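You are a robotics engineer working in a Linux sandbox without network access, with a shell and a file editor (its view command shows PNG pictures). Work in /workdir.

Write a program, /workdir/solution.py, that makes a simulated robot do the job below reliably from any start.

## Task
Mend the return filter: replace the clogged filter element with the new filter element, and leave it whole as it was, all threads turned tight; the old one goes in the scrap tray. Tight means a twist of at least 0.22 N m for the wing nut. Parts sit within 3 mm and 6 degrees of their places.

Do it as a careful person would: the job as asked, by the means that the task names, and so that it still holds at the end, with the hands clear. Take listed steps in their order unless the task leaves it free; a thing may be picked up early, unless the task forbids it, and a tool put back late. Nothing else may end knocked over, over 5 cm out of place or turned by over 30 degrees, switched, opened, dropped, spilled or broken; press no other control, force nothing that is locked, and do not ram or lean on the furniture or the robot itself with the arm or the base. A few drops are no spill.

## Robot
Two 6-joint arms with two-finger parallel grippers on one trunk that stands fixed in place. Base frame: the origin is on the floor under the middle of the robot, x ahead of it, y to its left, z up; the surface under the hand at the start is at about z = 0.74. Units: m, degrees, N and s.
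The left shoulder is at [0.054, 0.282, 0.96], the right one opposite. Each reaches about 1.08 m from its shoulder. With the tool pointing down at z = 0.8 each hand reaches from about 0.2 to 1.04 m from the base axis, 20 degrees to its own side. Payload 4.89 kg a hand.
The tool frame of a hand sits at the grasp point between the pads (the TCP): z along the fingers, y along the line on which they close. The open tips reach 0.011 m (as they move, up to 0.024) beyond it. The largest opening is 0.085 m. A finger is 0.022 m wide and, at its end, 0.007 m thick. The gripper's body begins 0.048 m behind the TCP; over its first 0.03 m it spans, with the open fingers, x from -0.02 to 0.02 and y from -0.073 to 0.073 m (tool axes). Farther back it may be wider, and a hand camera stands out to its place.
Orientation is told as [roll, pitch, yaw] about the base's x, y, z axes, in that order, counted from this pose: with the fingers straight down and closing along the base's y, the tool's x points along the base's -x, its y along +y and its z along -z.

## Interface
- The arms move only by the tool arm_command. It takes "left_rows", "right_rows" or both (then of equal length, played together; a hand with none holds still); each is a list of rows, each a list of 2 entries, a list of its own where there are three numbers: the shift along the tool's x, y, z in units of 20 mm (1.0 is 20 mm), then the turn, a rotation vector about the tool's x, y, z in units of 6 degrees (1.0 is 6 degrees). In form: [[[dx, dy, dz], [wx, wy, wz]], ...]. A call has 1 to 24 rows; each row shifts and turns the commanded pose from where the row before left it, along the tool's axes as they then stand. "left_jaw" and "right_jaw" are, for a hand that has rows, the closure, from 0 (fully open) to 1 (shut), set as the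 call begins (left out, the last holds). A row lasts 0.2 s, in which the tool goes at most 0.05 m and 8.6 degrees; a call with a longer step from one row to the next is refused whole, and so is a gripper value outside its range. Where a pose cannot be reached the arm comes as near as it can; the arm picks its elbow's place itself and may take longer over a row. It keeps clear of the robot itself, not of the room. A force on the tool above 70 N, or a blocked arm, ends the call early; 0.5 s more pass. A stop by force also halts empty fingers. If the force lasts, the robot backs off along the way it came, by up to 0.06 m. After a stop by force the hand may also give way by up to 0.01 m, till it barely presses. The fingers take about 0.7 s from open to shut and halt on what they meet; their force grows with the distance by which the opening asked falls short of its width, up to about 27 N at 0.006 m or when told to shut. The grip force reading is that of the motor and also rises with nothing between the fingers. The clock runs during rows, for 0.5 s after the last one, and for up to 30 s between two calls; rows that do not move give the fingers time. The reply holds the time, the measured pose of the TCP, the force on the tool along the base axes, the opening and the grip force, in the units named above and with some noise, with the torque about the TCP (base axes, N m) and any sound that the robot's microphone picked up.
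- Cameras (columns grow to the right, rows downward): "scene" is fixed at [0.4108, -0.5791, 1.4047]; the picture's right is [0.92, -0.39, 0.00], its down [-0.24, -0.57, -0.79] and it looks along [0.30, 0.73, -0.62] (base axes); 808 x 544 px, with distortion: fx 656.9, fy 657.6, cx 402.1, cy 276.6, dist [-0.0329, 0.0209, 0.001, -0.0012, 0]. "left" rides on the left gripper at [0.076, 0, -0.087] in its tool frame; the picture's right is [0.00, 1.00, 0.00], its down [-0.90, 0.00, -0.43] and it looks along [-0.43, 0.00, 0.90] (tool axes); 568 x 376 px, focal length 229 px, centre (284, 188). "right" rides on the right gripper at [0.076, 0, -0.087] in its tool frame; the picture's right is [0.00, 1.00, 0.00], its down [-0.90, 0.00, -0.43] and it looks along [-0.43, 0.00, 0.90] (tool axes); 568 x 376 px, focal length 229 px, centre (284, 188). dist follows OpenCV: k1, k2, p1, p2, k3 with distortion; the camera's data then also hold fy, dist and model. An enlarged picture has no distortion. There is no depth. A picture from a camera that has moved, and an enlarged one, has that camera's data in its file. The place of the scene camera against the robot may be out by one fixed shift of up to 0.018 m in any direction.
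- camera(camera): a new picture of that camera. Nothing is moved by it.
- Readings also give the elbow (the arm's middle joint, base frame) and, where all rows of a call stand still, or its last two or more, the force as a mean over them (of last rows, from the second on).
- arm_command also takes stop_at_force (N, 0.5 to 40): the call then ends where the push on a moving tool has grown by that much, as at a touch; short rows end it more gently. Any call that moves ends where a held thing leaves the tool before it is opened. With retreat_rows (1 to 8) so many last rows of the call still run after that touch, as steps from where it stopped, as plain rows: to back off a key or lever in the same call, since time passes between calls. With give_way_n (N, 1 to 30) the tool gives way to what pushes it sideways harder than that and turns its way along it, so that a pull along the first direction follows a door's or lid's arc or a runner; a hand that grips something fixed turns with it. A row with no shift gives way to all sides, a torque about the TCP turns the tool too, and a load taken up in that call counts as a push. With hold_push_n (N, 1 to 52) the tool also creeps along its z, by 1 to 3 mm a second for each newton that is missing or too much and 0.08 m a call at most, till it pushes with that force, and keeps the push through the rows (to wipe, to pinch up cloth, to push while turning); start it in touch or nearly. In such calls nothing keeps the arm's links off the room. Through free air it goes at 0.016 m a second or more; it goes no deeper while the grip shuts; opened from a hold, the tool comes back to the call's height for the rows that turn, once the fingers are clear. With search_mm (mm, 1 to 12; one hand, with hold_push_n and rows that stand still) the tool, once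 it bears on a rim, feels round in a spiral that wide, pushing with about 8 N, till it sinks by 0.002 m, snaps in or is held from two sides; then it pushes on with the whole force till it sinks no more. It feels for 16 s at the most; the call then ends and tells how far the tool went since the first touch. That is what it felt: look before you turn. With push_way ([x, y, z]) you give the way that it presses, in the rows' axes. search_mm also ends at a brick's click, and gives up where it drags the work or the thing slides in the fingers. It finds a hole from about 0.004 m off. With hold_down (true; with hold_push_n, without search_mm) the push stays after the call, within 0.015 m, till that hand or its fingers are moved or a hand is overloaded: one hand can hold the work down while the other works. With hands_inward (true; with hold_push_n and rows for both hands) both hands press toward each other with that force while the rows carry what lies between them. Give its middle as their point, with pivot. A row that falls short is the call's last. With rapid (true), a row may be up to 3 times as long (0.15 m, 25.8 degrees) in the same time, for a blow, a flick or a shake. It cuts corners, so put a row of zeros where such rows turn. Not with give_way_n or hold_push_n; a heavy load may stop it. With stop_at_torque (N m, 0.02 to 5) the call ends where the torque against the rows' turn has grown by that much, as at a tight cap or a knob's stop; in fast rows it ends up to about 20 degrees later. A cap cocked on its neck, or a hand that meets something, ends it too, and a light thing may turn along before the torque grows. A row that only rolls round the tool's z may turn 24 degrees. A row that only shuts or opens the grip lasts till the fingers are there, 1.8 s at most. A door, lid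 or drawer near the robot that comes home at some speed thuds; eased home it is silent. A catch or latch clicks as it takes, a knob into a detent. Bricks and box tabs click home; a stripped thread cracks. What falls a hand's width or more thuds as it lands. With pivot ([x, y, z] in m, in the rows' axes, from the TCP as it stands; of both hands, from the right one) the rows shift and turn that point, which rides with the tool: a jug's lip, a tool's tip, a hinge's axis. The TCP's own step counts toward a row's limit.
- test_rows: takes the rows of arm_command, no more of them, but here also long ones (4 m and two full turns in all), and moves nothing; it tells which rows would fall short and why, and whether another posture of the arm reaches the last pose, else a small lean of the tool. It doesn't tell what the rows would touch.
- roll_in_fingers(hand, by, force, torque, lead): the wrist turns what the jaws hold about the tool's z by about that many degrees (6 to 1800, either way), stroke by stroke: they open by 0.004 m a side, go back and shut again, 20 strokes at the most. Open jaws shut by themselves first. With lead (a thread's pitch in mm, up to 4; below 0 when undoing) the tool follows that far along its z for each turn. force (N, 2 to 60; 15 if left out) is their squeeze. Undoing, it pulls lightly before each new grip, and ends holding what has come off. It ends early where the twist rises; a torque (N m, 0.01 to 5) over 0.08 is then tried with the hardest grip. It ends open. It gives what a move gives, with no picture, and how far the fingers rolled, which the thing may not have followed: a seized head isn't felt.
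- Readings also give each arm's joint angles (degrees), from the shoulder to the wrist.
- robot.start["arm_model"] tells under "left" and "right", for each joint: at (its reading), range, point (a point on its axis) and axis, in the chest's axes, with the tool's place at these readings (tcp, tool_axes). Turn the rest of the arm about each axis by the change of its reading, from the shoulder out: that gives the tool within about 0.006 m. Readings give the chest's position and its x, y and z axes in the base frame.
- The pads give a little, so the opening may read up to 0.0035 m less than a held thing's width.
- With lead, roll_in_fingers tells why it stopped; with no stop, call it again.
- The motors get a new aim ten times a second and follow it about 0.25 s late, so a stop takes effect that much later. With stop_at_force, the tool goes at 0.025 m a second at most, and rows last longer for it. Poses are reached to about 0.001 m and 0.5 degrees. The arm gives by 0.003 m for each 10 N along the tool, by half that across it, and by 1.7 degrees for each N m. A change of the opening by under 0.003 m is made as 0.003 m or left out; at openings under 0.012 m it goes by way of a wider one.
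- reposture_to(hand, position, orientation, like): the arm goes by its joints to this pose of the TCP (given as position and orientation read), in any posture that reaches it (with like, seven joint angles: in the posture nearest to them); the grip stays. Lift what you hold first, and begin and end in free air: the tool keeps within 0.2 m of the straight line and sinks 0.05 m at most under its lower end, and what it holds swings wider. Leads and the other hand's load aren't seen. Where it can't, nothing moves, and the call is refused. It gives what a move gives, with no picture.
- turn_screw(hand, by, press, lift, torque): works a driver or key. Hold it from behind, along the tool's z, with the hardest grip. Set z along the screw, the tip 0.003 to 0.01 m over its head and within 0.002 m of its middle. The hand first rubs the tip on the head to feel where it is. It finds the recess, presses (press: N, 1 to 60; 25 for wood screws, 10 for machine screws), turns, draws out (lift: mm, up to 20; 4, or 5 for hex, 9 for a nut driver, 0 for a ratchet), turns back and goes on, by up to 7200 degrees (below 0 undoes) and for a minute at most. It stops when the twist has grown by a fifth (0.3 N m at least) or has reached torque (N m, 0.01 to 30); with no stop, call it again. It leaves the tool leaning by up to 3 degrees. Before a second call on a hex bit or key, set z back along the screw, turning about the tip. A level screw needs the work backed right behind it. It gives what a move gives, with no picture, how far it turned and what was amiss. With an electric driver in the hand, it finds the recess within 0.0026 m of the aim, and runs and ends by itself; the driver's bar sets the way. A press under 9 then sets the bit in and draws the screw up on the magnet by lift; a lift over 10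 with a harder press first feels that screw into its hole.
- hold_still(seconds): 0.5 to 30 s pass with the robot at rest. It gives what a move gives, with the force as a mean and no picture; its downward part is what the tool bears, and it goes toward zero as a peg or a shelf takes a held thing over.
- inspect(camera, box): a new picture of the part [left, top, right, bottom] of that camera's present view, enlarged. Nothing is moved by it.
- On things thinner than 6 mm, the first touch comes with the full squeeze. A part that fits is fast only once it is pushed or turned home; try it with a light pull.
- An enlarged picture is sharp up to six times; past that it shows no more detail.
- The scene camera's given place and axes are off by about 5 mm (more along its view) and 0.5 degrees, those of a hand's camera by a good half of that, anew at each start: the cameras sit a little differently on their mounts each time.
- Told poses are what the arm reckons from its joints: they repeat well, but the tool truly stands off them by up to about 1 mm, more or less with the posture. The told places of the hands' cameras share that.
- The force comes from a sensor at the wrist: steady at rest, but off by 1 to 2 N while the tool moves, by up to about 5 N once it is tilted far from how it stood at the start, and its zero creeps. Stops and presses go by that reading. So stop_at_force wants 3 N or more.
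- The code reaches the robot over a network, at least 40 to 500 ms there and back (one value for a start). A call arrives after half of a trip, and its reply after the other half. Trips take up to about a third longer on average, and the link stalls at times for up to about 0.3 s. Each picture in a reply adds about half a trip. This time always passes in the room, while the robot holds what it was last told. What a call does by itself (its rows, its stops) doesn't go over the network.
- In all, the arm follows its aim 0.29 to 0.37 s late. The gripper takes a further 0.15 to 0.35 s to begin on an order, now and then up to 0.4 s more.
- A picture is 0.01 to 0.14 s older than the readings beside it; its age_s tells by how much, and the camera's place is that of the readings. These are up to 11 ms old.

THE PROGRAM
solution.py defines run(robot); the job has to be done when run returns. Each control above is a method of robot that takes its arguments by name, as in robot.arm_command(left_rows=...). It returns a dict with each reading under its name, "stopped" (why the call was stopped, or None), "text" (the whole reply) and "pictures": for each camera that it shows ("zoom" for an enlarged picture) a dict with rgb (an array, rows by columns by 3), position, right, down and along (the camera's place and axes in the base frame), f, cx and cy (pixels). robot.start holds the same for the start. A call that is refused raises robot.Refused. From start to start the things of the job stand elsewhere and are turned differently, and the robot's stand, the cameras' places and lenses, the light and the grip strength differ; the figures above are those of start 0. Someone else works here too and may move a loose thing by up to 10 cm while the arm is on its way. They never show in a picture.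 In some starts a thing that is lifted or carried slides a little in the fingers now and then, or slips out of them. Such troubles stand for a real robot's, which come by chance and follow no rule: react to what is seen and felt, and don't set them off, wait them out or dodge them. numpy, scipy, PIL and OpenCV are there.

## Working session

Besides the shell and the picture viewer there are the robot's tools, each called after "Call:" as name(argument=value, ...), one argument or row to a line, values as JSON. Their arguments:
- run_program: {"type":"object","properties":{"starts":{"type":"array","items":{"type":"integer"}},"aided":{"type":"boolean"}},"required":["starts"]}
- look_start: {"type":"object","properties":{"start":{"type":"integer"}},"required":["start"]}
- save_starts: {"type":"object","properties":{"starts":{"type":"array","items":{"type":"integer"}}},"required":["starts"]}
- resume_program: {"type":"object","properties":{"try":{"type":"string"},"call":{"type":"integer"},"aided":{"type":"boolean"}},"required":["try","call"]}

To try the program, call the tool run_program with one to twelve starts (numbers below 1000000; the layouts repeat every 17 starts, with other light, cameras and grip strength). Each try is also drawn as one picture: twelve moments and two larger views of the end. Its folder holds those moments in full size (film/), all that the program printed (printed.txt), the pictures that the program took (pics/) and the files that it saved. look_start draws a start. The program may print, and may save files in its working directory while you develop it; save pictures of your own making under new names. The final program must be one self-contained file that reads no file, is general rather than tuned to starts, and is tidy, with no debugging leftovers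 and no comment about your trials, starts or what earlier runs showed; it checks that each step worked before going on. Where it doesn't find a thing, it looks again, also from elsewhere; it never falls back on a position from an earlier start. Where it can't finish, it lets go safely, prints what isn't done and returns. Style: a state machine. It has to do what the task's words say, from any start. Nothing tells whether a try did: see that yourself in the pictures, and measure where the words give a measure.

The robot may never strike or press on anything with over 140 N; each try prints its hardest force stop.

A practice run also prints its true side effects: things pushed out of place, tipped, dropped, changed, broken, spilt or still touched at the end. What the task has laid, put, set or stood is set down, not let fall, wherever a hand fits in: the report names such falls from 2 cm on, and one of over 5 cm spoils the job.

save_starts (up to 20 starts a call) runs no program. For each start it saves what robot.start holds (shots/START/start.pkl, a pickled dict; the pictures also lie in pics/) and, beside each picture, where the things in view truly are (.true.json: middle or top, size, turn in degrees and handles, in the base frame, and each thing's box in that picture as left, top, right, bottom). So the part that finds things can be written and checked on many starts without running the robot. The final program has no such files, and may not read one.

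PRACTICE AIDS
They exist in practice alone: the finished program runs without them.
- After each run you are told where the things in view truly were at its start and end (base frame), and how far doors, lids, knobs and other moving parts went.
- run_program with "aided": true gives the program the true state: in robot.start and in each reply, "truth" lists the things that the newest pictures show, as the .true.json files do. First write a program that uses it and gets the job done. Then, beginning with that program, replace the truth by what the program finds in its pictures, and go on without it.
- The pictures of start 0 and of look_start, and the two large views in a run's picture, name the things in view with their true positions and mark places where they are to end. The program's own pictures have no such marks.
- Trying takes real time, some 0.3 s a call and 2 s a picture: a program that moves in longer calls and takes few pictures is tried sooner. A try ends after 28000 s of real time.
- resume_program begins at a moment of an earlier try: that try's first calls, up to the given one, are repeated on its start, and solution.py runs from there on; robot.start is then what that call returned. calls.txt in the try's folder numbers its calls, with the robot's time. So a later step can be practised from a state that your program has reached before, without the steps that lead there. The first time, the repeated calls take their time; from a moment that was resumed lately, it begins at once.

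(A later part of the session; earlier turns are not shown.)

Call:
run_program(
  starts=[1,3,5,6,8,9,10,11,13,14,15,16],
  aided=true,
)

```text
start 1: the program ran to its end; ended at 68 s after 39 calls; force stops 0; side effects: none; picture: runs/010_start1/film.png
truly, at the start (base frame, m): new filter element middle [0.707, 0.223, 0.762], turned -97.0 degrees; filter housing middle [0.835, 0.09, 0.82], turned -90.0 degrees; sealing collar middle [0.835, 0.09, 0.866], turned -90.0 degrees; wing nut middle [0.835, 0.09, 0.879], turned -90.0 degrees; filter scrap top [0.875, -0.135, 0.744], turned -90.0 degrees
truly, at the end (base frame, m): new filter element middle [0.685, 0.4, 0.762], turned -97.0 degrees; filter housing middle [0.835, 0.09, 0.82], turned -90.0 degrees; sealing collar middle [0.835, 0.09, 0.866], turned -90.0 degrees; wing nut middle [0.835, 0.09, 0.879], turned -90.0 degrees; filter scrap top [0.875, -0.135, 0.744], turned -90.0 degrees; filter head middle [0.835, 0.09, 0.814], turned -90.0 degrees
37, 0.9498] e=[-0.8  0.7 -0.2] o=[0.0, 0.0, 0.0] F=[0.3, 0.2, -0.3] T=[0.0, 0.04, -0.01] op=0.0445 g=28.3 j6=5.5 stop=None
      T new filter element [0.707, 0.222, 0.921] yaw -97.0 tilt 0 [0.899, 0.943]
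carry t=41.1 p=[0.6847, 0.301, 0.9497] e=[-0.3  1.  -0.3] o=[0.0, -0.1, 0.0] F=[-0.1, -0.5, -0.4] T=[0.09, -0.01, -0.01] op=0.0445 g=28.7 j6=-1.3 stop=None
      T new filter element [0.685, 0.3, 0.921] yaw -97.0 tilt 0 [0.899, 0.943]
go t=43.8 p=[0.6853, 0.3011, 0.7965] e=[ 0.3  1.1 -0.4] o=[0.0, -0.1, 0.0] F=[0.4, 0.3, -0.3] T=[-0.02, 0.04, 0.03] op=0.0445 g=28.5 j6=-1.3 stop=None
touch t=46.7 p=[0.6851, 0.301, 0.7908] e=[0.1 1.  0. ] o=[0.0, -0.1, 0.0] F=[0.0, -0.1, 0.3] T=[0.06, -0.02, 0.0] op=0.0445 g=28.8 j6=-1.3 stop=stopped in row 10 
jaw 0.07 t=48.5 p=[0.6851, 0.301, 0.7909] e=[0.1 1.  0.1] o=[0.0, -0.1, 0.0] F=[0.0, -0.3, 0.2] T=[0.07, 0.0, 0.0] op=0.0703 g=0.0 j6=-1.3 stop=None
go t=49.9 p=[0.6852, 0.3011, 0.8401] e=[0.2 1.1 0.1] o=[0.0, -0.1, 0.0] F=[0.0, -0.2, -0.4] T=[0.04, 0.01, 0.0] op=0.0851 g=0.1 j6=-1.3 stop=None
      T new filter element [0.686, 0.3, 0.762] yaw -97.0 tilt 0 [0.74, 0.784]
go t=51.7 p=[0.6859, 0.3003, 0.8401] e=[-0.1  0.3  0.1] o=[0.0, -0.1, 0.0] F=[-0.1, -0.3, 0.0] T=[0.06, -0.01, 0.0] op=0.0851 g=0.0 j6=-1.3 stop=None
go t=53.1 p=[0.6859, 0.3005, 0.7912] e=[-0.1  0.5  0.3] o=[0.0, -0.1, 0.0] F=[0.2, 0.0, 0.6] T=[0.02, 0.03, 0.02] op=0.0851 g=0.1 j6=-1.3 stop=None
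jaw 0 t=55.8 p=[0.6858, 0.3006, 0.7911] e=[-0.2  0.6  0.2] o=[0.0, -0.1, 0.0] F=[-0.2, -0.2, 0.6] T=[0.06, -0.03, 0.02] op=0.0445 g=28.4 j6=-1.3 stop=None
lift t=58.0 p=[0.6857, 0.3008, 0.95] e=[-0.3  0.8  0. ] o=[0.0, -0.1, 0.1] F=[0.1, 0.2, -0.7] T=[0.0, 0.01, -0.02] op=0.0445 g=28.6 j6=-1.3 stop=None
      T new filter element [0.686, 0.3, 0.921] yaw -97.0 tilt 0 [0.899, 0.943]
carry t=60.4 p=[0.6845, 0.4008, 0.9498] e=[-0.5  0.8 -0.2] o=[0.0, -0.1, 0.0] F=[0.6, -0.3, -0.1] T=[0.07, 0.1, 0.0] op=0.0445 g=28.2 j6=-10.6 stop=None
      T new filter element [0.685, 0.4, 0.921] yaw -97.0 tilt 0 [0.899, 0.943]
go t=63.2 p=[0.685, 0.401, 0.7973] e=[0.  1.  0.4] o=[0.0, -0.1, 0.0] F=[0.0, -0.1, 0.0] T=[0.04, 0.01, 0.03] op=0.0445 g=28.6 j6=-10.6 stop=None
touch t=66.1 p=[0.685, 0.4008, 0.7912] e=[0.  0.8 0. ] o=[0.0, -0.1, 0.0] F=[0.0, 0.0, 0.7] T=[0.04, 0.0, 0.02] op=0.0445 g=28.9 j6=-10.6 stop=stopped in row 10 
jaw 0.07 t=67.7 p=[0.685, 0.4008, 0.7912] e=[0.  0.8 0. ] o=[0.0, -0.1, 0.0] F=[0.7, 0.3, -0.1] T=[-0.02, 0.1, 0.02] op=0.0703 g=0.1 j6=-10.6 stop=None

start 3: the program ran to its end; ended at 61 s after 39 calls; force stops 0; side effects: none; picture: runs/010_start3/film.png
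truly, at the start (base frame, m): new filter element middle [0.802, 0.306, 0.762], turned -41.0 degrees; filter housing middle [0.835, 0.09, 0.82], turned -90.0 degrees; sealing collar middle [0.835, 0.09, 0.866], turned -90.0 degrees; wing nut middle [0.835, 0.09, 0.879], turned -90.0 degrees; filter scrap top [0.875, -0.135, 0.744], turned -90.0 degrees
truly, at the end (base frame, m): new filter element middle [0.685, 0.4, 0.762], turned -41.0 degrees; filter housing middle [0.835, 0.09, 0.82], turned -90.0 degrees; sealing collar middle [0.835, 0.09, 0.866], turned -90.0 degrees; wing nut middle [0.835, 0.09, 0.879], turned -90.0 degrees; filter scrap top [0.875, -0.135, 0.744], turned -90.0 degrees; filter head middle [0.835, 0.09, 0.814], turned -90.0 degrees
1, -0.1, -0.1] F=[0.8, 0.1, -0.7] T=[-0.03, 0.12, -0.01] op=0.0444 g=38.0 j6=-1.7 stop=None
      T new filter element [0.802, 0.306, 0.921] yaw -41.0 tilt 0 [0.899, 0.943]
carry t=37.1 p=[0.6859, 0.3006, 0.9494] e=[ 0.9  0.6 -0.6] o=[-0.1, -0.1, -0.1] F=[0.3, 0.3, -0.5] T=[-0.04, 0.05, -0.01] op=0.0444 g=37.9 j6=-1.5 stop=None
      T new filter element [0.685, 0.301, 0.921] yaw -41.0 tilt 0 [0.899, 0.943]
go t=39.4 p=[0.6858, 0.3006, 0.7964] e=[ 0.8  0.6 -0.5] o=[-0.1, -0.1, -0.1] F=[0.7, 0.0, -0.3] T=[-0.01, 0.09, -0.01] op=0.0444 g=37.9 j6=-1.5 stop=None
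touch t=42.2 p=[0.6859, 0.3002, 0.7911] e=[0.9 0.2 0. ] o=[-0.1, -0.1, -0.1] F=[0.6, 0.2, 0.3] T=[-0.03, 0.11, -0.01] op=0.0444 g=38.0 j6=-1.4 stop=stopped in row 10 
jaw 0.07 t=43.9 p=[0.6859, 0.3002, 0.7911] e=[0.9 0.2 0. ] o=[-0.1, -0.1, -0.1] F=[0.6, 0.1, 0.5] T=[-0.02, 0.11, -0.01] op=0.0705 g=0.0 j6=-1.4 stop=None
go t=45.6 p=[0.6852, 0.3001, 0.84] e=[0.2 0.1 0. ] o=[-0.1, -0.1, -0.1] F=[0.6, 0.1, -0.4] T=[-0.02, 0.08, -0.02] op=0.0852 g=0.1 j6=-1.4 stop=None
      T new filter element [0.685, 0.3, 0.762] yaw -41.0 tilt 0 [0.74, 0.784]
go t=46.9 p=[0.6852, 0.3001, 0.84] e=[0.2 0.1 0. ] o=[-0.1, -0.1, -0.1] F=[0.4, 0.6, 0.0] T=[-0.1, 0.06, -0.03] op=0.0852 g=0.0 j6=-1.4 stop=None
go t=48.1 p=[0.6857, 0.3003, 0.7912] e=[0.7 0.3 0.3] o=[-0.1, -0.1, -0.1] F=[0.8, 0.0, 1.1] T=[-0.01, 0.12, 0.0] op=0.0852 g=0.1 j6=-1.5 stop=None
jaw 0 t=50.3 p=[0.6858, 0.3005, 0.7912] e=[0.8 0.5 0.3] o=[-0.1, -0.1, -0.1] F=[0.2, -0.3, 0.7] T=[0.03, 0.03, 0.0] op=0.0444 g=38.8 j6=-1.5 stop=None
lift t=52.3 p=[0.6852, 0.3005, 0.9498] e=[ 0.2  0.5 -0.2] o=[-0.1, -0.1, -0.1] F=[1.0, 0.1, -0.5] T=[0.0, 0.15, -0.03] op=0.0444 g=38.8 j6=-1.5 stop=None
      T new filter element [0.685, 0.301, 0.921] yaw -41.0 tilt 0 [0.899, 0.943]
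carry t=54.2 p=[0.6856, 0.4001, 0.9493] e=[ 0.6  0.1 -0.7] o=[-0.1, -0.1, -0.1] F=[0.2, -0.1, 0.1] T=[0.02, 0.03, -0.02] op=0.0444 g=38.2 j6=-10.7 stop=None
      T new filter element [0.685, 0.401, 0.92] yaw -41.0 tilt 0 [0.898, 0.942]
go t=56.4 p=[0.6856, 0.4005, 0.7972] e=[0.6 0.5 0.3] o=[-0.1, -0.2, -0.1] F=[0.2, 0.0, 0.1] T=[0.0, 0.03, 0.0] op=0.0444 g=38.8 j6=-10.7 stop=None
touch t=59.0 p=[0.6858, 0.4004, 0.7912] e=[0.8 0.4 0. ] o=[-0.1, -0.1, -0.1] F=[1.1, 1.1, 1.1] T=[-0.16, 0.15, 0.01] op=0.0444 g=38.2 j6=-10.7 stop=stopped in row 9 (
jaw 0.07 t=60.6 p=[0.6858, 0.4004, 0.7911] e=[ 0.8  0.4 -0.1] o=[-0.1, -0.1, -0.1] F=[0.5, 0.8, 0.5] T=[-0.12, 0.07, 0.0] op=0.0705 g=0.1 j6=-10.7 stop=None

start 5: the program ran to its end; ended at 59 s after 40 calls; force stops 0; side effects: none; picture: runs/010_start5/film.png
truly, at the start (base frame, m): new filter element middle [0.646, 0.044, 0.762], turned 147.0 degrees; filter housing middle [0.735, -0.01, 0.82], turned -90.0 degrees; sealing collar middle [0.735, -0.01, 0.866], turned -90.0 degrees; wing nut middle [0.735, -0.01, 0.879], turned -90.0 degrees; filter scrap top [0.775, -0.235, 0.744], turned -90.0 degrees; scrap tray middle [0.775, -0.235, 0.757], turned -90.0 degrees; filter head middle [0.735, -0.01, 0.814], turned -90.0 degrees
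truly, at the end (base frame, m): new filter element middle [0.585, 0.4, 0.762], turned 147.0 degrees; filter housing middle [0.735, -0.01, 0.82], turned -90.0 degrees; sealing collar middle [0.735, -0.01, 0.866], turned -90.0 degrees; wing nut middle [0.735, -0.01, 0.879], turned -90.0 degrees; filter scrap top [0.775, -0.235, 0.744], turned -90.0 degrees; filter head middle [0.735, -0.01, 0.814], turned -90.0 degrees; scrap tray middle [0.775, -0.235, 0.757], turned -90.0 degrees
 0.2 -0.7] o=[0.0, 0.1, 0.0] F=[0.7, 0.6, -0.8] T=[-0.1, 0.09, -0.01] op=0.0444 g=30.9 j6=21.6 stop=None
      T new filter element [0.646, 0.044, 0.92] yaw 147.0 tilt 0 [0.898, 0.943]
carry t=38.5 p=[0.5848, 0.2998, 0.9499] e=[-0.2 -0.2 -0.1] o=[-0.1, 0.0, 0.0] F=[0.6, 0.3, -0.5] T=[-0.06, 0.06, 0.0] op=0.0444 g=30.4 j6=-1.6 stop=None
      T new filter element [0.585, 0.3, 0.921] yaw 147.0 tilt 0 [0.899, 0.943]
go t=40.4 p=[0.5845, 0.3002, 0.7969] e=[-0.5  0.2 -0. ] o=[0.0, -0.1, 0.0] F=[0.2, 0.9, -0.3] T=[-0.14, 0.02, 0.01] op=0.0444 g=30.9 j6=-1.6 stop=None
touch t=42.9 p=[0.5848, 0.3, 0.7908] e=[-0.2  0.   0. ] o=[0.0, 0.0, 0.0] F=[0.3, 0.7, 1.1] T=[-0.12, 0.03, 0.0] op=0.0444 g=30.5 j6=-1.6 stop=stopped in row 9 (
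jaw 0.07 t=44.3 p=[0.5848, 0.3, 0.7908] e=[-0.2  0.   0. ] o=[0.0, 0.0, 0.0] F=[0.1, 0.9, 0.8] T=[-0.12, -0.01, 0.0] op=0.0703 g=0.0 j6=-1.6 stop=None
go t=45.4 p=[0.5844, 0.3, 0.8397] e=[-0.6  0.  -0.3] o=[0.0, 0.0, 0.0] F=[0.1, 0.9, -0.6] T=[-0.13, 0.0, 0.0] op=0.0852 g=0.1 j6=-1.5 stop=None
      T new filter element [0.585, 0.3, 0.762] yaw 147.0 tilt 0 [0.74, 0.784]
go t=46.3 p=[0.5845, 0.2999, 0.8397] e=[-0.5 -0.1 -0.3] o=[0.0, 0.0, 0.0] F=[0.0, 0.9, -0.3] T=[-0.13, -0.02, 0.0] op=0.0852 g=0.0 j6=-1.5 stop=None
go t=47.3 p=[0.5847, 0.2997, 0.7912] e=[-0.3 -0.3  0.3] o=[0.0, 0.1, 0.0] F=[-0.1, 0.5, 0.3] T=[-0.07, -0.02, -0.01] op=0.0852 g=0.1 j6=-1.6 stop=None
jaw 0 t=49.4 p=[0.5846, 0.2997, 0.7911] e=[-0.4 -0.3  0.2] o=[0.0, 0.0, 0.0] F=[-0.1, 0.9, 0.3] T=[-0.12, -0.03, -0.01] op=0.0444 g=30.6 j6=-1.5 stop=None
lift t=51.2 p=[0.5841, 0.2998, 0.9499] e=[-0.9 -0.2 -0.1] o=[0.0, 0.0, 0.0] F=[0.2, 1.0, -0.2] T=[-0.14, 0.01, -0.01] op=0.0444 g=30.3 j6=-1.5 stop=None
      T new filter element [0.585, 0.3, 0.921] yaw 147.0 tilt 0 [0.899, 0.943]
carry t=52.8 p=[0.5842, 0.4002, 0.9505] e=[-0.8  0.2  0.5] o=[0.0, 0.0, 0.0] F=[0.0, 0.4, -0.4] T=[-0.05, -0.01, 0.01] op=0.0444 g=30.4 j6=-12.7 stop=None
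      T new filter element [0.585, 0.401, 0.921] yaw 147.0 tilt 0 [0.899, 0.943]
go t=54.7 p=[0.5845, 0.4, 0.7968] e=[-0.5 -0.  -0.1] o=[0.0, 0.0, 0.0] F=[0.2, 1.2, -0.2] T=[-0.17, 0.02, 0.01] op=0.0444 g=30.7 j6=-12.6 stop=None
touch t=57.3 p=[0.5849, 0.3998, 0.7912] e=[-0.1 -0.2  0. ] o=[0.0, 0.0, 0.0] F=[-0.1, 0.9, 0.1] T=[-0.15, -0.05, 0.03] op=0.0444 g=31.0 j6=-12.6 stop=stopped in row 10 
jaw 0.07 t=58.7 p=[0.5849, 0.3999, 0.7912] e=[-0.1 -0.1  0. ] o=[0.0, 0.0, 0.0] F=[0.0, 0.4, -0.3] T=[-0.07, -0.01, 0.02] op=0.0703 g=0.0 j6=-12.6 stop=None

start 6: the program ran to its end; ended at 65 s after 39 calls; force stops 0; side effects: none; picture: runs/010_start6/film.png
truly, at the start (base frame, m): new filter element middle [0.67, 0.345, 0.762], turned 1.0 degrees; filter housing middle [0.685, 0.09, 0.82], turned -90.0 degrees; sealing collar middle [0.685, 0.09, 0.866], turned -90.0 degrees; wing nut middle [0.685, 0.09, 0.879], turned -90.0 degrees; filter scrap top [0.725, -0.135, 0.744], turned -90.0 degrees; scrap tray middle [0.725, -0.135, 0.757], turned -90.0 degrees; filter head middle [0.685, 0.09, 0.814], turned -90.0 degrees
truly, at the end (base frame, m): new filter element middle [0.536, 0.4, 0.762], turned 1.0 degrees; filter housing middle [0.685, 0.09, 0.82], turned -90.0 degrees; sealing collar middle [0.685, 0.09, 0.866], turned -90.0 degrees; wing nut middle [0.685, 0.09, 0.879], turned -90.0 degrees; filter scrap top [0.725, -0.135, 0.744], turned -90.0 degrees; filter head middle [0.685, 0.09, 0.814], turned -90.0 degrees
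[0.0, 0.0, 0.0] F=[-0.2, 0.6, -1.1] T=[-0.09, -0.05, -0.02] op=0.0444 g=38.1 j6=-5.6 stop=None
      T new filter element [0.669, 0.345, 0.921] yaw 1.0 tilt 0 [0.899, 0.943]
carry t=40.1 p=[0.5349, 0.2998, 0.9492] e=[-0.1 -0.2 -0.8] o=[0.0, -0.1, 0.0] F=[0.1, 0.1, -0.2] T=[-0.01, -0.01, -0.01] op=0.0444 g=38.5 j6=-1.7 stop=None
      T new filter element [0.534, 0.3, 0.92] yaw 1.0 tilt 0 [0.898, 0.942]
go t=42.7 p=[0.5349, 0.2996, 0.7961] e=[-0.1 -0.4 -0.8] o=[0.0, -0.1, 0.0] F=[-0.6, 0.2, -0.2] T=[-0.04, -0.1, 0.0] op=0.0444 g=38.6 j6=-1.7 stop=None
touch t=45.4 p=[0.535, 0.2998, 0.7909] e=[-0.  -0.2  0. ] o=[0.0, -0.1, 0.0] F=[0.4, 0.1, -0.1] T=[-0.05, 0.01, -0.02] op=0.0444 g=38.5 j6=-1.7 stop=stopped in row 9 (
jaw 0.07 t=47.1 p=[0.535, 0.2998, 0.7909] e=[-0.  -0.2  0. ] o=[0.0, -0.1, 0.0] F=[0.3, 0.3, 0.1] T=[-0.06, 0.01, -0.01] op=0.0699 g=0.1 j6=-1.7 stop=None
go t=48.4 p=[0.5357, 0.2999, 0.8396] e=[ 0.7 -0.1 -0.4] o=[0.0, -0.1, 0.0] F=[-0.3, 0.2, -0.6] T=[-0.05, -0.05, 0.01] op=0.0851 g=0.0 j6=-1.7 stop=None
      T new filter element [0.534, 0.3, 0.762] yaw 1.0 tilt 0 [0.74, 0.784]
go t=49.9 p=[0.5346, 0.2994, 0.8394] e=[ 0.6 -0.6 -0.6] o=[0.0, -0.1, 0.0] F=[0.0, 0.1, -0.5] T=[-0.03, 0.01, 0.01] op=0.0851 g=0.1 j6=-1.7 stop=None
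go t=51.2 p=[0.5334, 0.3003, 0.7911] e=[-0.6  0.3  0.2] o=[0.0, 0.0, 0.0] F=[-0.2, -0.1, 0.1] T=[0.02, -0.02, 0.0] op=0.0851 g=0.0 j6=-1.8 stop=None
jaw 0 t=53.7 p=[0.5336, 0.3004, 0.7913] e=[-0.4  0.4  0.4] o=[0.0, -0.1, 0.0] F=[0.0, 0.1, 0.0] T=[0.0, -0.01, 0.0] op=0.0444 g=38.5 j6=-1.8 stop=None
lift t=55.8 p=[0.5335, 0.3004, 0.9501] e=[-0.5  0.4  0.1] o=[0.0, 0.0, 0.0] F=[0.0, -0.2, -0.9] T=[0.02, -0.01, -0.03] op=0.0444 g=38.2 j6=-1.7 stop=None
      T new filter element [0.534, 0.3, 0.921] yaw 1.0 tilt 0 [0.899, 0.943]
carry t=58.0 p=[0.5351, 0.4003, 0.9498] e=[ 0.1  0.3 -0.2] o=[0.0, -0.1, 0.0] F=[-0.1, 0.0, -0.5] T=[0.0, -0.02, -0.03] op=0.0444 g=38.0 j6=-14.0 stop=None
      T new filter element [0.535, 0.4, 0.92] yaw 1.0 tilt 0 [0.898, 0.942]
go t=60.6 p=[0.5349, 0.3998, 0.7966] e=[-0.1 -0.2 -0.3] o=[0.0, -0.1, 0.0] F=[-0.3, 0.4, -0.6] T=[-0.06, -0.06, 0.0] op=0.0444 g=38.3 j6=-14.0 stop=None
touch t=63.3 p=[0.5351, 0.3999, 0.7915] e=[ 0.1 -0.1  0. ] o=[0.0, -0.1, 0.0] F=[-0.3, 0.4, 0.3] T=[-0.07, -0.04, 0.0] op=0.0444 g=38.7 j6=-14.0 stop=stopped in row 10 
jaw 0.07 t=64.8 p=[0.5351, 0.3999, 0.7915] e=[ 0.1 -0.1  0. ] o=[0.0, -0.1, 0.0] F=[-0.2, 0.3, 0.0] T=[-0.04, -0.04, 0.0] op=0.0699 g=0.0 j6=-14.0 stop=None

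start 8: the program ran to its end; ended at 54 s after 39 calls; force stops 0; side effects: none; picture: runs/010_start8/film.png
truly, at the start (base frame, m): new filter element middle [0.868, 0.234, 0.762], turned 154.0 degrees; filter housing middle [0.835, 0.04, 0.82], turned -90.0 degrees; sealing collar middle [0.835, 0.04, 0.866], turned -90.0 degrees; wing nut middle [0.835, 0.04, 0.879], turned -90.0 degrees; filter scrap top [0.875, -0.185, 0.744], turned -90.0 degrees
truly, at the end (base frame, m): new filter element middle [0.685, 0.4, 0.762], turned 154.0 degrees; filter housing middle [0.835, 0.04, 0.82], turned -90.0 degrees; sealing collar middle [0.835, 0.04, 0.866], turned -90.0 degrees; wing nut middle [0.835, 0.04, 0.879], turned -90.0 degrees; filter scrap top [0.875, -0.185, 0.744], turned -90.0 degrees; filter head middle [0.835, 0.04, 0.814], turned -90.0 degrees
 -0.3] F=[0.1, 0.5, -0.3] T=[-0.04, 0.03, -0.03] op=0.0444 g=25.4 j6=3.4 stop=None
      T new filter element [0.867, 0.233, 0.921] yaw 154.0 tilt 0 [0.899, 0.943]
carry t=33.7 p=[0.6854, 0.2999, 0.95] e=[ 0.4 -0.1 -0. ] o=[-0.1, -0.1, -0.3] F=[0.2, 0.1, 0.3] T=[0.03, 0.05, -0.02] op=0.0444 g=25.6 j6=-1.6 stop=None
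      T new filter element [0.685, 0.3, 0.921] yaw 154.0 tilt 0 [0.899, 0.943]
go t=35.6 p=[0.6856, 0.3001, 0.7974] e=[0.6 0.1 0.5] o=[-0.1, -0.1, -0.3] F=[0.0, -0.1, 0.5] T=[0.04, 0.02, 0.0] op=0.0444 g=25.9 j6=-1.6 stop=None
touch t=38.2 p=[0.6855, 0.2998, 0.7909] e=[ 0.5 -0.2  0. ] o=[-0.1, -0.1, -0.3] F=[0.6, 0.3, 1.3] T=[-0.03, 0.1, 0.01] op=0.0444 g=25.9 j6=-1.6 stop=stopped in row 10 
jaw 0.07 t=39.6 p=[0.6856, 0.2998, 0.7909] e=[ 0.6 -0.2  0. ] o=[-0.1, -0.1, -0.3] F=[0.4, 0.2, 1.0] T=[0.02, 0.08, 0.01] op=0.0704 g=0.1 j6=-1.6 stop=None
go t=40.7 p=[0.6848, 0.2997, 0.8401] e=[-0.2 -0.3  0.1] o=[-0.1, -0.1, -0.3] F=[0.7, 0.4, 0.1] T=[-0.05, 0.11, -0.02] op=0.0851 g=0.0 j6=-1.6 stop=None
      T new filter element [0.685, 0.3, 0.762] yaw 154.0 tilt 0 [0.74, 0.784]
go t=41.7 p=[0.6848, 0.2996, 0.8398] e=[-0.2 -0.4 -0.2] o=[-0.1, -0.1, -0.3] F=[0.7, 0.3, 0.2] T=[-0.02, 0.11, -0.04] op=0.0851 g=0.1 j6=-1.6 stop=None
go t=42.8 p=[0.6853, 0.2997, 0.7908] e=[ 0.3 -0.3 -0.1] o=[-0.1, 0.0, -0.3] F=[0.0, 0.8, 0.4] T=[-0.09, -0.01, 0.02] op=0.0851 g=0.0 j6=-1.6 stop=None
jaw 0 t=45.1 p=[0.6853, 0.2997, 0.7908] e=[ 0.3 -0.3 -0.1] o=[-0.1, -0.1, -0.3] F=[0.1, 0.6, 0.7] T=[-0.05, 0.0, 0.01] op=0.0444 g=25.7 j6=-1.6 stop=None
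lift t=47.0 p=[0.6849, 0.3, 0.9501] e=[-0.1  0.   0.1] o=[-0.1, 0.0, -0.3] F=[0.1, 0.2, -0.3] T=[-0.01, 0.03, -0.02] op=0.0444 g=25.9 j6=-1.6 stop=None
      T new filter element [0.685, 0.3, 0.921] yaw 154.0 tilt 0 [0.899, 0.943]
carry t=48.5 p=[0.6857, 0.4004, 0.9498] e=[ 0.7  0.4 -0.2] o=[-0.1, -0.1, -0.3] F=[-0.4, -0.6, 0.7] T=[0.11, -0.08, -0.01] op=0.0444 g=25.6 j6=-10.9 stop=None
      T new filter element [0.686, 0.4, 0.921] yaw 154.0 tilt 0 [0.899, 0.943]
go t=50.5 p=[0.6851, 0.3999, 0.7971] e=[ 0.1 -0.1  0.2] o=[-0.1, -0.1, -0.3] F=[0.0, 0.2, 0.6] T=[0.0, 0.01, 0.01] op=0.0444 g=25.2 j6=-10.9 stop=None
touch t=52.9 p=[0.6853, 0.3999, 0.791] e=[ 0.3 -0.1  0. ] o=[-0.1, -0.1, -0.3] F=[0.8, -0.5, 1.4] T=[0.07, 0.12, 0.01] op=0.0444 g=25.2 j6=-10.9 stop=stopped in row 9 (
jaw 0.07 t=54.1 p=[0.6854, 0.3999, 0.791] e=[ 0.4 -0.1  0. ] o=[-0.1, -0.1, -0.3] F=[0.2, -0.1, 0.9] T=[0.03, 0.06, 0.0] op=0.0704 g=0.1 j6=-10.9 stop=None

start 9: the program ran to its end; ended at 66 s after 40 calls; force stops 0; side effects: none; picture: runs/010_start9/film.png
truly, at the start (base frame, m): new filter element middle [0.787, 0.287, 0.762], turned -25.0 degrees; filter housing middle [0.785, -0.01, 0.82], turned -90.0 degrees; sealing collar middle [0.785, -0.01, 0.866], turned -90.0 degrees; wing nut middle [0.785, -0.01, 0.879], turned -90.0 degrees; filter scrap top [0.825, -0.235, 0.744], turned -90.0 degrees; scrap tray middle [0.825, -0.235, 0.757], turned -90.0 degrees
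truly, at the end (base frame, m): new filter element middle [0.635, 0.4, 0.762], turned -25.0 degrees; filter housing middle [0.785, -0.01, 0.82], turned -90.0 degrees; sealing collar middle [0.785, -0.01, 0.866], turned -90.0 degrees; wing nut middle [0.785, -0.01, 0.879], turned -90.0 degrees; filter scrap top [0.825, -0.235, 0.744], turned -90.0 degrees; filter head middle [0.785, -0.01, 0.814], turned -90.0 degrees
0.1 -0.7] o=[0.0, 0.1, -0.1] F=[0.3, -0.2, -0.9] T=[0.03, 0.04, 0.0] op=0.0445 g=34.7 j6=-0.2 stop=None
      T new filter element [0.786, 0.287, 0.92] yaw -25.0 tilt 0 [0.898, 0.942]
carry t=42.3 p=[0.6343, 0.3, 0.9494] e=[-0.7  0.  -0.6] o=[0.0, 0.0, -0.1] F=[0.3, 0.3, -0.6] T=[-0.03, 0.04, 0.01] op=0.0445 g=35.1 j6=-1.5 stop=None
      T new filter element [0.635, 0.3, 0.921] yaw -25.0 tilt 0 [0.899, 0.943]
go t=44.7 p=[0.6343, 0.3003, 0.7967] e=[-0.7  0.3 -0.2] o=[0.0, 0.0, -0.1] F=[0.1, 0.0, -0.2] T=[0.0, 0.02, 0.01] op=0.0445 g=34.5 j6=-1.5 stop=None
touch t=47.1 p=[0.6342, 0.3003, 0.7911] e=[-0.8  0.3  0. ] o=[-0.1, 0.0, -0.1] F=[0.1, -0.1, 0.4] T=[0.01, 0.02, 0.01] op=0.0445 g=35.1 j6=-1.5 stop=stopped in row 9 (
jaw 0.07 t=48.8 p=[0.6342, 0.3003, 0.7911] e=[-0.8  0.3  0. ] o=[0.0, 0.0, -0.1] F=[0.3, 0.0, 0.1] T=[0.0, 0.05, 0.02] op=0.0705 g=0.1 j6=-1.5 stop=None
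go t=50.0 p=[0.6343, 0.3001, 0.8394] e=[-0.7  0.1 -0.6] o=[0.0, 0.0, -0.1] F=[0.3, 0.0, -0.4] T=[-0.01, 0.05, 0.0] op=0.0853 g=0.2 j6=-1.5 stop=None
      T new filter element [0.635, 0.3, 0.762] yaw -25.0 tilt 0 [0.74, 0.784]
go t=51.4 p=[0.6343, 0.3001, 0.8393] e=[-0.7  0.1 -0.7] o=[0.0, 0.0, -0.1] F=[0.4, -0.2, -0.3] T=[0.02, 0.06, 0.0] op=0.0853 g=0.0 j6=-1.5 stop=None
go t=52.6 p=[0.6342, 0.3001, 0.7909] e=[-0.8  0.1 -0. ] o=[0.0, 0.1, -0.1] F=[-0.2, 0.1, 0.1] T=[-0.01, -0.02, 0.0] op=0.0853 g=0.0 j6=-1.5 stop=None
jaw 0 t=54.9 p=[0.6341, 0.3, 0.7909] e=[-0.9  0.  -0. ] o=[0.0, 0.0, -0.1] F=[-0.1, 0.1, -0.1] T=[0.01, -0.01, 0.01] op=0.0445 g=35.3 j6=-1.5 stop=None
lift t=57.0 p=[0.6338, 0.3001, 0.9496] e=[-1.2  0.1 -0.4] o=[0.0, 0.1, -0.1] F=[0.0, -0.1, -0.5] T=[0.03, 0.0, 0.0] op=0.0445 g=34.8 j6=-1.5 stop=None
      T new filter element [0.635, 0.3, 0.921] yaw -25.0 tilt 0 [0.899, 0.943]
carry t=59.0 p=[0.6338, 0.4001, 0.9497] e=[-1.2  0.1 -0.3] o=[-0.1, 0.0, -0.1] F=[0.1, -0.4, -0.2] T=[0.05, 0.02, -0.01] op=0.0445 g=34.6 j6=-11.6 stop=None
      T new filter element [0.634, 0.4, 0.921] yaw -25.0 tilt 0 [0.899, 0.943]
go t=61.4 p=[0.6344, 0.4002, 0.7969] e=[-0.6  0.2 -0. ] o=[0.0, 0.0, -0.1] F=[0.5, 0.0, -0.5] T=[0.0, 0.07, 0.01] op=0.0445 g=34.5 j6=-11.6 stop=None
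touch t=64.1 p=[0.6343, 0.4001, 0.7909] e=[-0.7  0.1  0. ] o=[0.0, 0.0, -0.1] F=[0.1, -0.1, 0.4] T=[0.02, 0.0, 0.0] op=0.0445 g=34.9 j6=-11.6 stop=stopped in row 10 
jaw 0.07 t=65.7 p=[0.6343, 0.4001, 0.7909] e=[-0.7  0.1  0. ] o=[0.0, 0.0, -0.1] F=[0.1, -0.1, 0.3] T=[0.02, 0.01, 0.01] op=0.0705 g=0.1 j6=-11.6 stop=None

start 10: the program ran to its end; ended at 61 s after 40 calls; force stops 0; side effects: none; picture: runs/010_start10/film.png
truly, at the start (base frame, m): new filter element middle [0.803, 0.201, 0.762], turned -127.0 degrees; filter housing middle [0.735, -0.06, 0.82], turned -90.0 degrees; sealing collar middle [0.735, -0.06, 0.866], turned -90.0 degrees; wing nut middle [0.735, -0.06, 0.879], turned -90.0 degrees; filter scrap top [0.775, -0.285, 0.744], turned -90.0 degrees; scrap tray middle [0.775, -0.285, 0.757], turned -90.0 degrees; filter head middle [0.735, -0.06, 0.814], turned -90.0 degrees
truly, at the end (base frame, m): new filter element middle [0.586, 0.401, 0.762], turned -127.0 degrees; filter housing middle [0.735, -0.06, 0.82], turned -90.0 degrees; sealing collar middle [0.735, -0.06, 0.866], turned -90.0 degrees; wing nut middle [0.735, -0.06, 0.879], turned -90.0 degrees; filter scrap top [0.775, -0.285, 0.744], turned -90.0 degrees; filter head middle [0.735, -0.06, 0.814], turned -90.0 degrees; leaflet middle [1.021, -0.004, 0.873], turned -101.0 degrees; scrap tray middle [0.775, -0.285, 0.757], turned -90.0 degrees
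0.1, 0.0, -0.1] F=[0.4, 0.3, -0.5] T=[-0.05, 0.06, -0.01] op=0.0445 g=29.7 j6=6.4 stop=None
      T new filter element [0.803, 0.202, 0.921] yaw -127.0 tilt 0 [0.899, 0.943]
carry t=37.3 p=[0.5843, 0.3006, 0.9492] e=[-0.7  0.6 -0.8] o=[-0.1, 0.0, 0.0] F=[0.8, 0.6, 0.2] T=[-0.07, 0.11, 0.0] op=0.0445 g=29.7 j6=-1.7 stop=None
      T new filter element [0.584, 0.301, 0.92] yaw -127.0 tilt 0 [0.898, 0.942]
go t=39.7 p=[0.5844, 0.3005, 0.7968] e=[-0.6  0.5 -0.1] o=[-0.1, -0.1, -0.1] F=[0.4, 0.0, -0.3] T=[0.0, 0.07, 0.0] op=0.0445 g=29.8 j6=-1.7 stop=None
touch t=42.0 p=[0.5843, 0.3004, 0.7914] e=[-0.7  0.4  0. ] o=[-0.1, 0.0, 0.0] F=[0.5, -0.1, 0.6] T=[0.02, 0.05, 0.01] op=0.0445 g=29.5 j6=-1.7 stop=stopped in row 7 (
jaw 0.07 t=43.6 p=[0.5843, 0.3004, 0.7914] e=[-0.7  0.4  0. ] o=[-0.1, 0.0, 0.0] F=[0.1, 0.0, 0.6] T=[0.0, 0.03, 0.01] op=0.0703 g=0.0 j6=-1.7 stop=None
go t=45.5 p=[0.5842, 0.3003, 0.8402] e=[-0.8  0.3  0.2] o=[-0.1, 0.0, 0.0] F=[0.2, 0.5, 0.3] T=[-0.07, 0.05, 0.0] op=0.0851 g=0.0 j6=-1.7 stop=None
      T new filter element [0.584, 0.301, 0.762] yaw -127.0 tilt 0 [0.74, 0.784]
go t=46.8 p=[0.5838, 0.3012, 0.8402] e=[-0.2  0.2  0.2] o=[-0.1, 0.0, 0.0] F=[0.0, 0.0, 0.0] T=[0.01, 0.01, 0.0] op=0.0851 g=0.1 j6=-1.8 stop=None
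go t=48.1 p=[0.5836, 0.3013, 0.7905] e=[-0.4  0.3 -0.4] o=[-0.1, 0.1, -0.1] F=[0.1, 0.6, 0.5] T=[-0.07, 0.03, 0.01] op=0.0851 g=0.1 j6=-1.8 stop=None
jaw 0 t=50.6 p=[0.5836, 0.3013, 0.791] e=[-0.4  0.3  0.1] o=[-0.1, 0.0, -0.1] F=[-0.1, 0.5, 0.7] T=[-0.07, 0.0, 0.0] op=0.0445 g=29.7 j6=-1.8 stop=None
lift t=52.6 p=[0.5831, 0.3013, 0.9501] e=[-0.9  0.3  0.1] o=[-0.1, 0.0, -0.1] F=[0.5, 0.4, -0.3] T=[-0.05, 0.08, 0.0] op=0.0445 g=29.6 j6=-1.8 stop=None
      T new filter element [0.584, 0.302, 0.921] yaw -127.0 tilt 0 [0.899, 0.943]
carry t=54.7 p=[0.5845, 0.4006, 0.9499] e=[-0.5  0.6 -0.1] o=[-0.1, 0.0, -0.1] F=[0.3, -0.1, -0.4] T=[0.02, 0.04, 0.01] op=0.0445 g=29.4 j6=-12.8 stop=None
      T new filter element [0.585, 0.401, 0.921] yaw -127.0 tilt 0 [0.899, 0.943]
go t=57.1 p=[0.5849, 0.4009, 0.7967] e=[-0.1  0.9 -0.2] o=[-0.1, 0.0, -0.1] F=[0.5, 0.8, -0.3] T=[-0.11, 0.07, 0.01] op=0.0445 g=29.5 j6=-12.8 stop=None
touch t=59.7 p=[0.585, 0.4006, 0.7909] e=[0.  0.6 0. ] o=[-0.1, 0.0, -0.1] F=[0.1, 0.3, 0.8] T=[-0.01, 0.02, 0.02] op=0.0445 g=30.4 j6=-12.8 stop=stopped in row 9 (
jaw 0.07 t=61.1 p=[0.5851, 0.4005, 0.7909] e=[0.1 0.5 0. ] o=[-0.1, 0.0, -0.1] F=[0.0, 0.2, 0.8] T=[-0.02, 0.01, 0.02] op=0.0703 g=0.1 j6=-12.8 stop=None

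start 11: the program ran to its end; ended at 69 s after 39 calls; force stops 0; side effects: none; picture: runs/010_start11/film.png
truly, at the start (base frame, m): new filter element middle [0.916, 0.309, 0.762], turned -144.0 degrees; filter housing middle [0.835, 0.14, 0.82], turned -90.0 degrees; sealing collar middle [0.835, 0.14, 0.866], turned -90.0 degrees; wing nut middle [0.835, 0.14, 0.879], turned -90.0 degrees; filter scrap top [0.875, -0.085, 0.744], turned -90.0 degrees
truly, at the end (base frame, m): new filter element middle [0.685, 0.401, 0.762], turned -144.0 degrees; filter housing middle [0.835, 0.14, 0.82], turned -90.0 degrees; sealing collar middle [0.835, 0.14, 0.866], turned -90.0 degrees; wing nut middle [0.835, 0.14, 0.879], turned -90.0 degrees; filter scrap top [0.875, -0.085, 0.744], turned -90.0 degrees; filter head middle [0.835, 0.14, 0.814], turned -90.0 degrees
T=[-0.02, -0.07, -0.01] op=0.0444 g=27.4 j6=-1.8 stop=None
      T new filter element [0.916, 0.309, 0.921] yaw -144.0 tilt 0 [0.899, 0.943]
carry t=42.3 p=[0.6851, 0.3007, 0.9497] e=[ 0.1  0.7 -0.3] o=[-0.1, -0.1, -0.2] F=[-0.1, 0.0, 0.2] T=[0.01, 0.0, -0.02] op=0.0444 g=27.2 j6=-1.6 stop=None
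      T new filter element [0.685, 0.301, 0.921] yaw -144.0 tilt 0 [0.899, 0.943]
go t=45.0 p=[0.6852, 0.3002, 0.7972] e=[0.2 0.2 0.3] o=[-0.1, -0.1, -0.2] F=[-0.3, 0.4, 0.3] T=[-0.05, -0.03, 0.01] op=0.0444 g=27.9 j6=-1.6 stop=None
touch t=47.9 p=[0.685, 0.3003, 0.7908] e=[0.  0.3 0. ] o=[-0.2, -0.1, -0.2] F=[-0.4, 0.1, 1.1] T=[-0.01, -0.08, -0.01] op=0.0444 g=27.6 j6=-1.6 stop=stopped in row 10 
jaw 0.07 t=49.5 p=[0.685, 0.3003, 0.7908] e=[0.  0.3 0. ] o=[-0.2, -0.1, -0.2] F=[-0.3, 0.1, 0.8] T=[-0.01, -0.04, 0.0] op=0.0704 g=0.1 j6=-1.6 stop=None
go t=50.9 p=[0.6848, 0.3002, 0.8396] e=[-0.2  0.2 -0.4] o=[-0.2, -0.1, -0.2] F=[-0.7, -0.5, -0.3] T=[0.06, -0.09, -0.02] op=0.0853 g=0.0 j6=-1.6 stop=None
      T new filter element [0.684, 0.301, 0.762] yaw -144.0 tilt 0 [0.74, 0.784]
go t=52.6 p=[0.6842, 0.3016, 0.8399] e=[ 0.2  0.6 -0.1] o=[-0.2, -0.1, -0.2] F=[-0.8, 0.2, -0.1] T=[-0.03, -0.11, -0.01] op=0.0853 g=0.0 j6=-1.7 stop=None
go t=54.0 p=[0.6844, 0.3015, 0.7907] e=[ 0.4  0.5 -0.2] o=[-0.2, 0.0, -0.2] F=[-0.4, 0.1, 0.9] T=[0.0, -0.05, 0.01] op=0.0853 g=0.1 j6=-1.7 stop=None
jaw 0 t=57.3 p=[0.6844, 0.3015, 0.7909] e=[ 0.4  0.5 -0. ] o=[-0.2, -0.1, -0.2] F=[-0.7, 0.4, 0.9] T=[-0.02, -0.08, 0.01] op=0.0444 g=27.2 j6=-1.7 stop=None
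lift t=59.5 p=[0.6843, 0.3013, 0.9497] e=[ 0.3  0.3 -0.3] o=[-0.2, 0.0, -0.2] F=[-0.1, 0.2, -0.3] T=[-0.01, 0.0, -0.02] op=0.0444 g=27.5 j6=-1.7 stop=None
      T new filter element [0.684, 0.302, 0.921] yaw -144.0 tilt 0 [0.899, 0.943]
carry t=61.9 p=[0.6852, 0.4002, 0.95] e=[0.2 0.2 0. ] o=[-0.2, -0.1, -0.2] F=[0.0, -0.4, 0.1] T=[0.06, -0.01, -0.01] op=0.0444 g=27.4 j6=-10.9 stop=None
      T new filter element [0.685, 0.401, 0.921] yaw -144.0 tilt 0 [0.899, 0.943]
go t=64.6 p=[0.6851, 0.4005, 0.7969] e=[ 0.1  0.5 -0. ] o=[-0.2, -0.1, -0.2] F=[-0.7, 0.2, 0.6] T=[-0.03, -0.11, 0.01] op=0.0444 g=27.7 j6=-10.9 stop=None
touch t=67.4 p=[0.6855, 0.4003, 0.7908] e=[0.5 0.3 0. ] o=[-0.2, -0.1, -0.2] F=[-0.7, 0.4, 1.4] T=[-0.03, -0.08, 0.0] op=0.0444 g=27.8 j6=-10.9 stop=stopped in row 10 
jaw 0.07 t=69.2 p=[0.6855, 0.4003, 0.7908] e=[0.5 0.3 0. ] o=[-0.2, -0.1, -0.2] F=[-0.7, 0.1, 0.8] T=[-0.02, -0.11, 0.0] op=0.0704 g=0.2 j6=-10.9 stop=None

start 13: the program ran to its end; ended at 65 s after 39 calls; force stops 0; side effects: none; picture: runs/010_start13/film.png
truly, at the start (base frame, m): new filter element middle [0.678, 0.148, 0.762], turned 86.0 degrees; filter housing middle [0.785, 0.14, 0.82], turned -90.0 degrees; sealing collar middle [0.785, 0.14, 0.866], turned -90.0 degrees; wing nut middle [0.785, 0.14, 0.879], turned -90.0 degrees; filter scrap top [0.825, -0.085, 0.744], turned -90.0 degrees
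truly, at the end (base frame, m): new filter element middle [0.636, 0.4, 0.762], turned 84.0 degrees; filter housing middle [0.785, 0.14, 0.82], turned -90.0 degrees; sealing collar middle [0.785, 0.14, 0.866], turned -90.0 degrees; wing nut middle [0.785, 0.14, 0.879], turned -90.0 degrees; filter scrap top [0.825, -0.085, 0.744], turned -90.0 degrees; filter head middle [0.785, 0.14, 0.814], turned -90.0 degrees
.2, -0.6] T=[-0.05, 0.01, 0.0] op=0.0444 g=25.6 j6=12.0 stop=None
      T new filter element [0.677, 0.148, 0.921] yaw 86.0 tilt 0 [0.899, 0.943]
carry t=40.2 p=[0.635, 0.2994, 0.9499] e=[-0.  -0.6 -0.1] o=[-0.1, -0.2, -0.3] F=[0.3, -0.3, -0.3] T=[0.03, 0.02, 0.0] op=0.0444 g=25.4 j6=-1.7 stop=None
      T new filter element [0.635, 0.299, 0.921] yaw 86.0 tilt 0 [0.899, 0.943]
go t=42.9 p=[0.6349, 0.299, 0.7967] e=[-0.1 -1.  -0.2] o=[0.0, -0.2, -0.3] F=[-0.3, -0.1, 0.4] T=[0.01, -0.07, 0.0] op=0.0444 g=25.5 j6=-1.6 stop=None
touch t=45.8 p=[0.6348, 0.2988, 0.7916] e=[-0.2 -1.2  0. ] o=[0.0, -0.1, -0.3] F=[-0.5, 0.5, 0.4] T=[-0.07, -0.12, 0.01] op=0.0444 g=25.3 j6=-1.6 stop=stopped in row 10 
jaw 0.07 t=47.4 p=[0.6348, 0.2988, 0.7916] e=[-0.2 -1.2  0. ] o=[0.0, -0.1, -0.3] F=[-0.6, 0.4, 0.0] T=[-0.07, -0.1, 0.0] op=0.0703 g=0.0 j6=-1.6 stop=None
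go t=49.3 p=[0.6343, 0.2999, 0.8398] e=[-0.7 -0.1 -0.2] o=[0.0, -0.1, -0.3] F=[-0.2, -0.1, -0.4] T=[0.01, -0.05, -0.02] op=0.0851 g=0.1 j6=-1.7 stop=None
      T new filter element [0.635, 0.299, 0.762] yaw 86.0 tilt 0 [0.74, 0.784]
go t=50.9 p=[0.6349, 0.2984, 0.8399] e=[-0.1 -0.6 -0.1] o=[0.0, -0.1, -0.3] F=[-0.1, -0.2, 0.1] T=[0.02, -0.02, -0.02] op=0.0851 g=0.1 j6=-1.6 stop=None
go t=52.3 p=[0.6344, 0.2982, 0.7908] e=[-0.6 -0.8 -0.1] o=[0.0, -0.1, -0.3] F=[0.1, 0.1, 0.6] T=[-0.03, 0.02, 0.01] op=0.0851 g=0.1 j6=-1.5 stop=None
jaw 0 t=54.9 p=[0.6344, 0.2982, 0.7911] e=[-0.6 -0.8  0.2] o=[0.0, -0.2, -0.3] F=[0.2, 0.0, 0.3] T=[0.01, 0.02, 0.02] op=0.0444 g=25.6 j6=-1.5 stop=None
lift t=57.0 p=[0.6342, 0.2988, 0.9495] e=[-0.8 -0.2 -0.5] o=[0.0, -0.1, -0.3] F=[-0.5, 0.1, -0.6] T=[-0.01, -0.08, 0.0] op=0.0444 g=26.1 j6=-1.6 stop=None
      T new filter element [0.635, 0.299, 0.912] yaw 84.0 tilt 0 [0.89, 0.934]
carry t=59.3 p=[0.6351, 0.3992, 0.9496] e=[ 0.1 -0.8 -0.4] o=[0.0, -0.2, -0.3] F=[-0.8, -0.6, -0.5] T=[0.05, -0.13, -0.01] op=0.0444 g=25.8 j6=-11.7 stop=None
      T new filter element [0.636, 0.399, 0.912] yaw 84.0 tilt 0 [0.89, 0.934]
go t=62.0 p=[0.6354, 0.3997, 0.7988] e=[ 0.4 -0.3  1.9] o=[0.0, -0.2, -0.3] F=[-1.0, -0.4, 5.8] T=[-0.06, -0.06, 0.01] op=0.0444 g=25.9 j6=-11.7 stop=None
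touch t=63.7 p=[0.6354, 0.3996, 0.7989] e=[ 0.4 -0.4  0. ] o=[0.0, -0.2, -0.3] F=[0.0, 0.0, 0.4] T=[0.0, -0.09, 0.01] op=0.0444 g=25.6 j6=-11.7 stop=stopped in row 4 (
jaw 0.07 t=65.2 p=[0.6354, 0.3996, 0.7989] e=[ 0.4 -0.4  0. ] o=[0.0, -0.2, -0.3] F=[-0.3, 0.2, -0.1] T=[-0.04, -0.06, 0.0] op=0.0703 g=0.0 j6=-11.7 stop=None

start 14: the program ran to its end; ended at 53 s after 39 calls; force stops 0; side effects: none; picture: runs/010_start14/film.png
truly, at the start (base frame, m): new filter element middle [0.776, 0.222, 0.762], turned 66.0 degrees; filter housing middle [0.835, 0.09, 0.82], turned -90.0 degrees; sealing collar middle [0.835, 0.09, 0.866], turned -90.0 degrees; wing nut middle [0.835, 0.09, 0.879], turned -90.0 degrees; filter scrap top [0.875, -0.135, 0.744], turned -90.0 degrees; filter head middle [0.835, 0.09, 0.814], turned -90.0 degrees
truly, at the end (base frame, m): new filter element middle [0.686, 0.4, 0.762], turned 64.0 degrees; filter housing middle [0.835, 0.09, 0.82], turned -90.0 degrees; sealing collar middle [0.835, 0.09, 0.866], turned -90.0 degrees; wing nut middle [0.835, 0.09, 0.879], turned -90.0 degrees; filter scrap top [0.875, -0.135, 0.744], turned -90.0 degrees; filter head middle [0.835, 0.09, 0.814], turned -90.0 degrees
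, -0.1] F=[0.1, 0.5, -1.7] T=[-0.08, 0.01, -0.02] op=0.0444 g=29.7 j6=4.9 stop=None
      T new filter element [0.775, 0.222, 0.921] yaw 66.0 tilt 0 [0.899, 0.943]
carry t=32.7 p=[0.6853, 0.3007, 0.9498] e=[ 0.3  0.7 -0.2] o=[-0.1, -0.2, -0.1] F=[0.4, -0.1, -0.6] T=[0.02, 0.07, 0.0] op=0.0444 g=29.7 j6=-1.4 stop=None
      T new filter element [0.685, 0.3, 0.921] yaw 66.0 tilt 0 [0.899, 0.943]
go t=34.7 p=[0.6856, 0.3003, 0.7974] e=[0.6 0.3 0.5] o=[-0.1, -0.2, -0.1] F=[-0.3, 0.1, 0.1] T=[-0.01, -0.03, -0.01] op=0.0444 g=29.6 j6=-1.5 stop=None
touch t=37.2 p=[0.6853, 0.3002, 0.7912] e=[0.3 0.2 0. ] o=[-0.1, -0.1, -0.1] F=[0.1, 0.5, 0.0] T=[-0.07, 0.02, -0.01] op=0.0444 g=30.1 j6=-1.4 stop=stopped in row 10 
jaw 0.07 t=38.5 p=[0.6853, 0.3002, 0.7912] e=[0.3 0.2 0. ] o=[-0.1, -0.2, -0.1] F=[0.1, 0.6, -0.2] T=[-0.09, 0.03, -0.01] op=0.0705 g=0.1 j6=-1.4 stop=None
go t=40.1 p=[0.6852, 0.3001, 0.8397] e=[ 0.2  0.1 -0.3] o=[-0.1, -0.2, -0.1] F=[0.4, -0.1, -0.8] T=[0.0, 0.06, 0.0] op=0.0852 g=0.1 j6=-1.4 stop=None
      T new filter element [0.685, 0.3, 0.762] yaw 66.0 tilt 0 [0.74, 0.784]
go t=41.1 p=[0.6852, 0.3001, 0.8397] e=[ 0.2  0.1 -0.3] o=[-0.1, -0.2, -0.1] F=[0.2, -0.2, -0.9] T=[0.02, 0.04, 0.0] op=0.0852 g=0.1 j6=-1.4 stop=None
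go t=42.2 p=[0.6849, 0.3007, 0.7909] e=[-0.1  0.7 -0. ] o=[-0.1, -0.1, -0.1] F=[-0.1, -0.3, -0.1] T=[0.03, -0.02, 0.01] op=0.0852 g=0.0 j6=-1.5 stop=None
jaw 0 t=44.6 p=[0.6853, 0.3005, 0.791] e=[0.3 0.5 0.1] o=[-0.1, -0.1, -0.1] F=[-0.3, -0.2, -0.5] T=[0.04, -0.03, 0.0] op=0.0444 g=29.8 j6=-1.5 stop=None
lift t=46.5 p=[0.6852, 0.2999, 0.9501] e=[ 0.2 -0.1  0.1] o=[-0.1, -0.1, -0.1] F=[0.4, -0.3, -0.8] T=[0.07, 0.06, 0.01] op=0.0444 g=29.7 j6=-1.4 stop=None
      T new filter element [0.684, 0.3, 0.912] yaw 64.0 tilt 2 [0.889, 0.935]
carry t=48.1 p=[0.6853, 0.4005, 0.9497] e=[ 0.3  0.5 -0.3] o=[-0.1, -0.2, -0.1] F=[0.4, 0.1, 0.1] T=[-0.01, 0.03, -0.01] op=0.0444 g=29.4 j6=-10.8 stop=None
      T new filter element [0.685, 0.401, 0.911] yaw 64.0 tilt 2 [0.888, 0.934]
go t=50.1 p=[0.6864, 0.4011, 0.7996] e=[1.4 1.1 2.7] o=[-0.1, -0.3, -0.1] F=[-0.5, 0.7, 7.7] T=[-0.02, -0.06, 0.0] op=0.0444 g=29.6 j6=-10.8 stop=None
touch t=51.3 p=[0.6864, 0.4011, 0.7996] e=[1.4 1.1 0. ] o=[-0.1, -0.4, -0.1] F=[-0.2, -0.2, 1.2] T=[0.02, -0.05, 0.01] op=0.0444 g=28.8 j6=-10.8 stop=stopped in row 3 (
jaw 0.07 t=52.8 p=[0.6855, 0.4004, 0.7997] e=[0.5 0.4 0.1] o=[0.0, 0.1, -0.1] F=[0.0, 0.2, 0.3] T=[-0.02, 0.01, 0.01] op=0.0705 g=0.1 j6=-10.6 stop=None

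start 15: the program ran to its end; ended at 62 s after 39 calls; force stops 0; side effects: none; picture: runs/010_start15/film.png
truly, at the start (base frame, m): new filter element middle [0.869, 0.311, 0.762], turned 1.0 degrees; filter housing middle [0.885, 0.09, 0.82], turned -90.0 degrees; sealing collar middle [0.885, 0.09, 0.866], turned -90.0 degrees; wing nut middle [0.885, 0.09, 0.879], turned -90.0 degrees; filter scrap top [0.925, -0.135, 0.744], turned -90.0 degrees
truly, at the end (base frame, m): new filter element middle [0.735, 0.401, 0.762], turned 1.0 degrees; filter housing middle [0.885, 0.09, 0.82], turned -90.0 degrees; sealing collar middle [0.885, 0.09, 0.866], turned -90.0 degrees; wing nut middle [0.885, 0.09, 0.879], turned -90.0 degrees; filter scrap top [0.925, -0.135, 0.744], turned -90.0 degrees; filter head middle [0.885, 0.09, 0.814], turned -90.0 degrees
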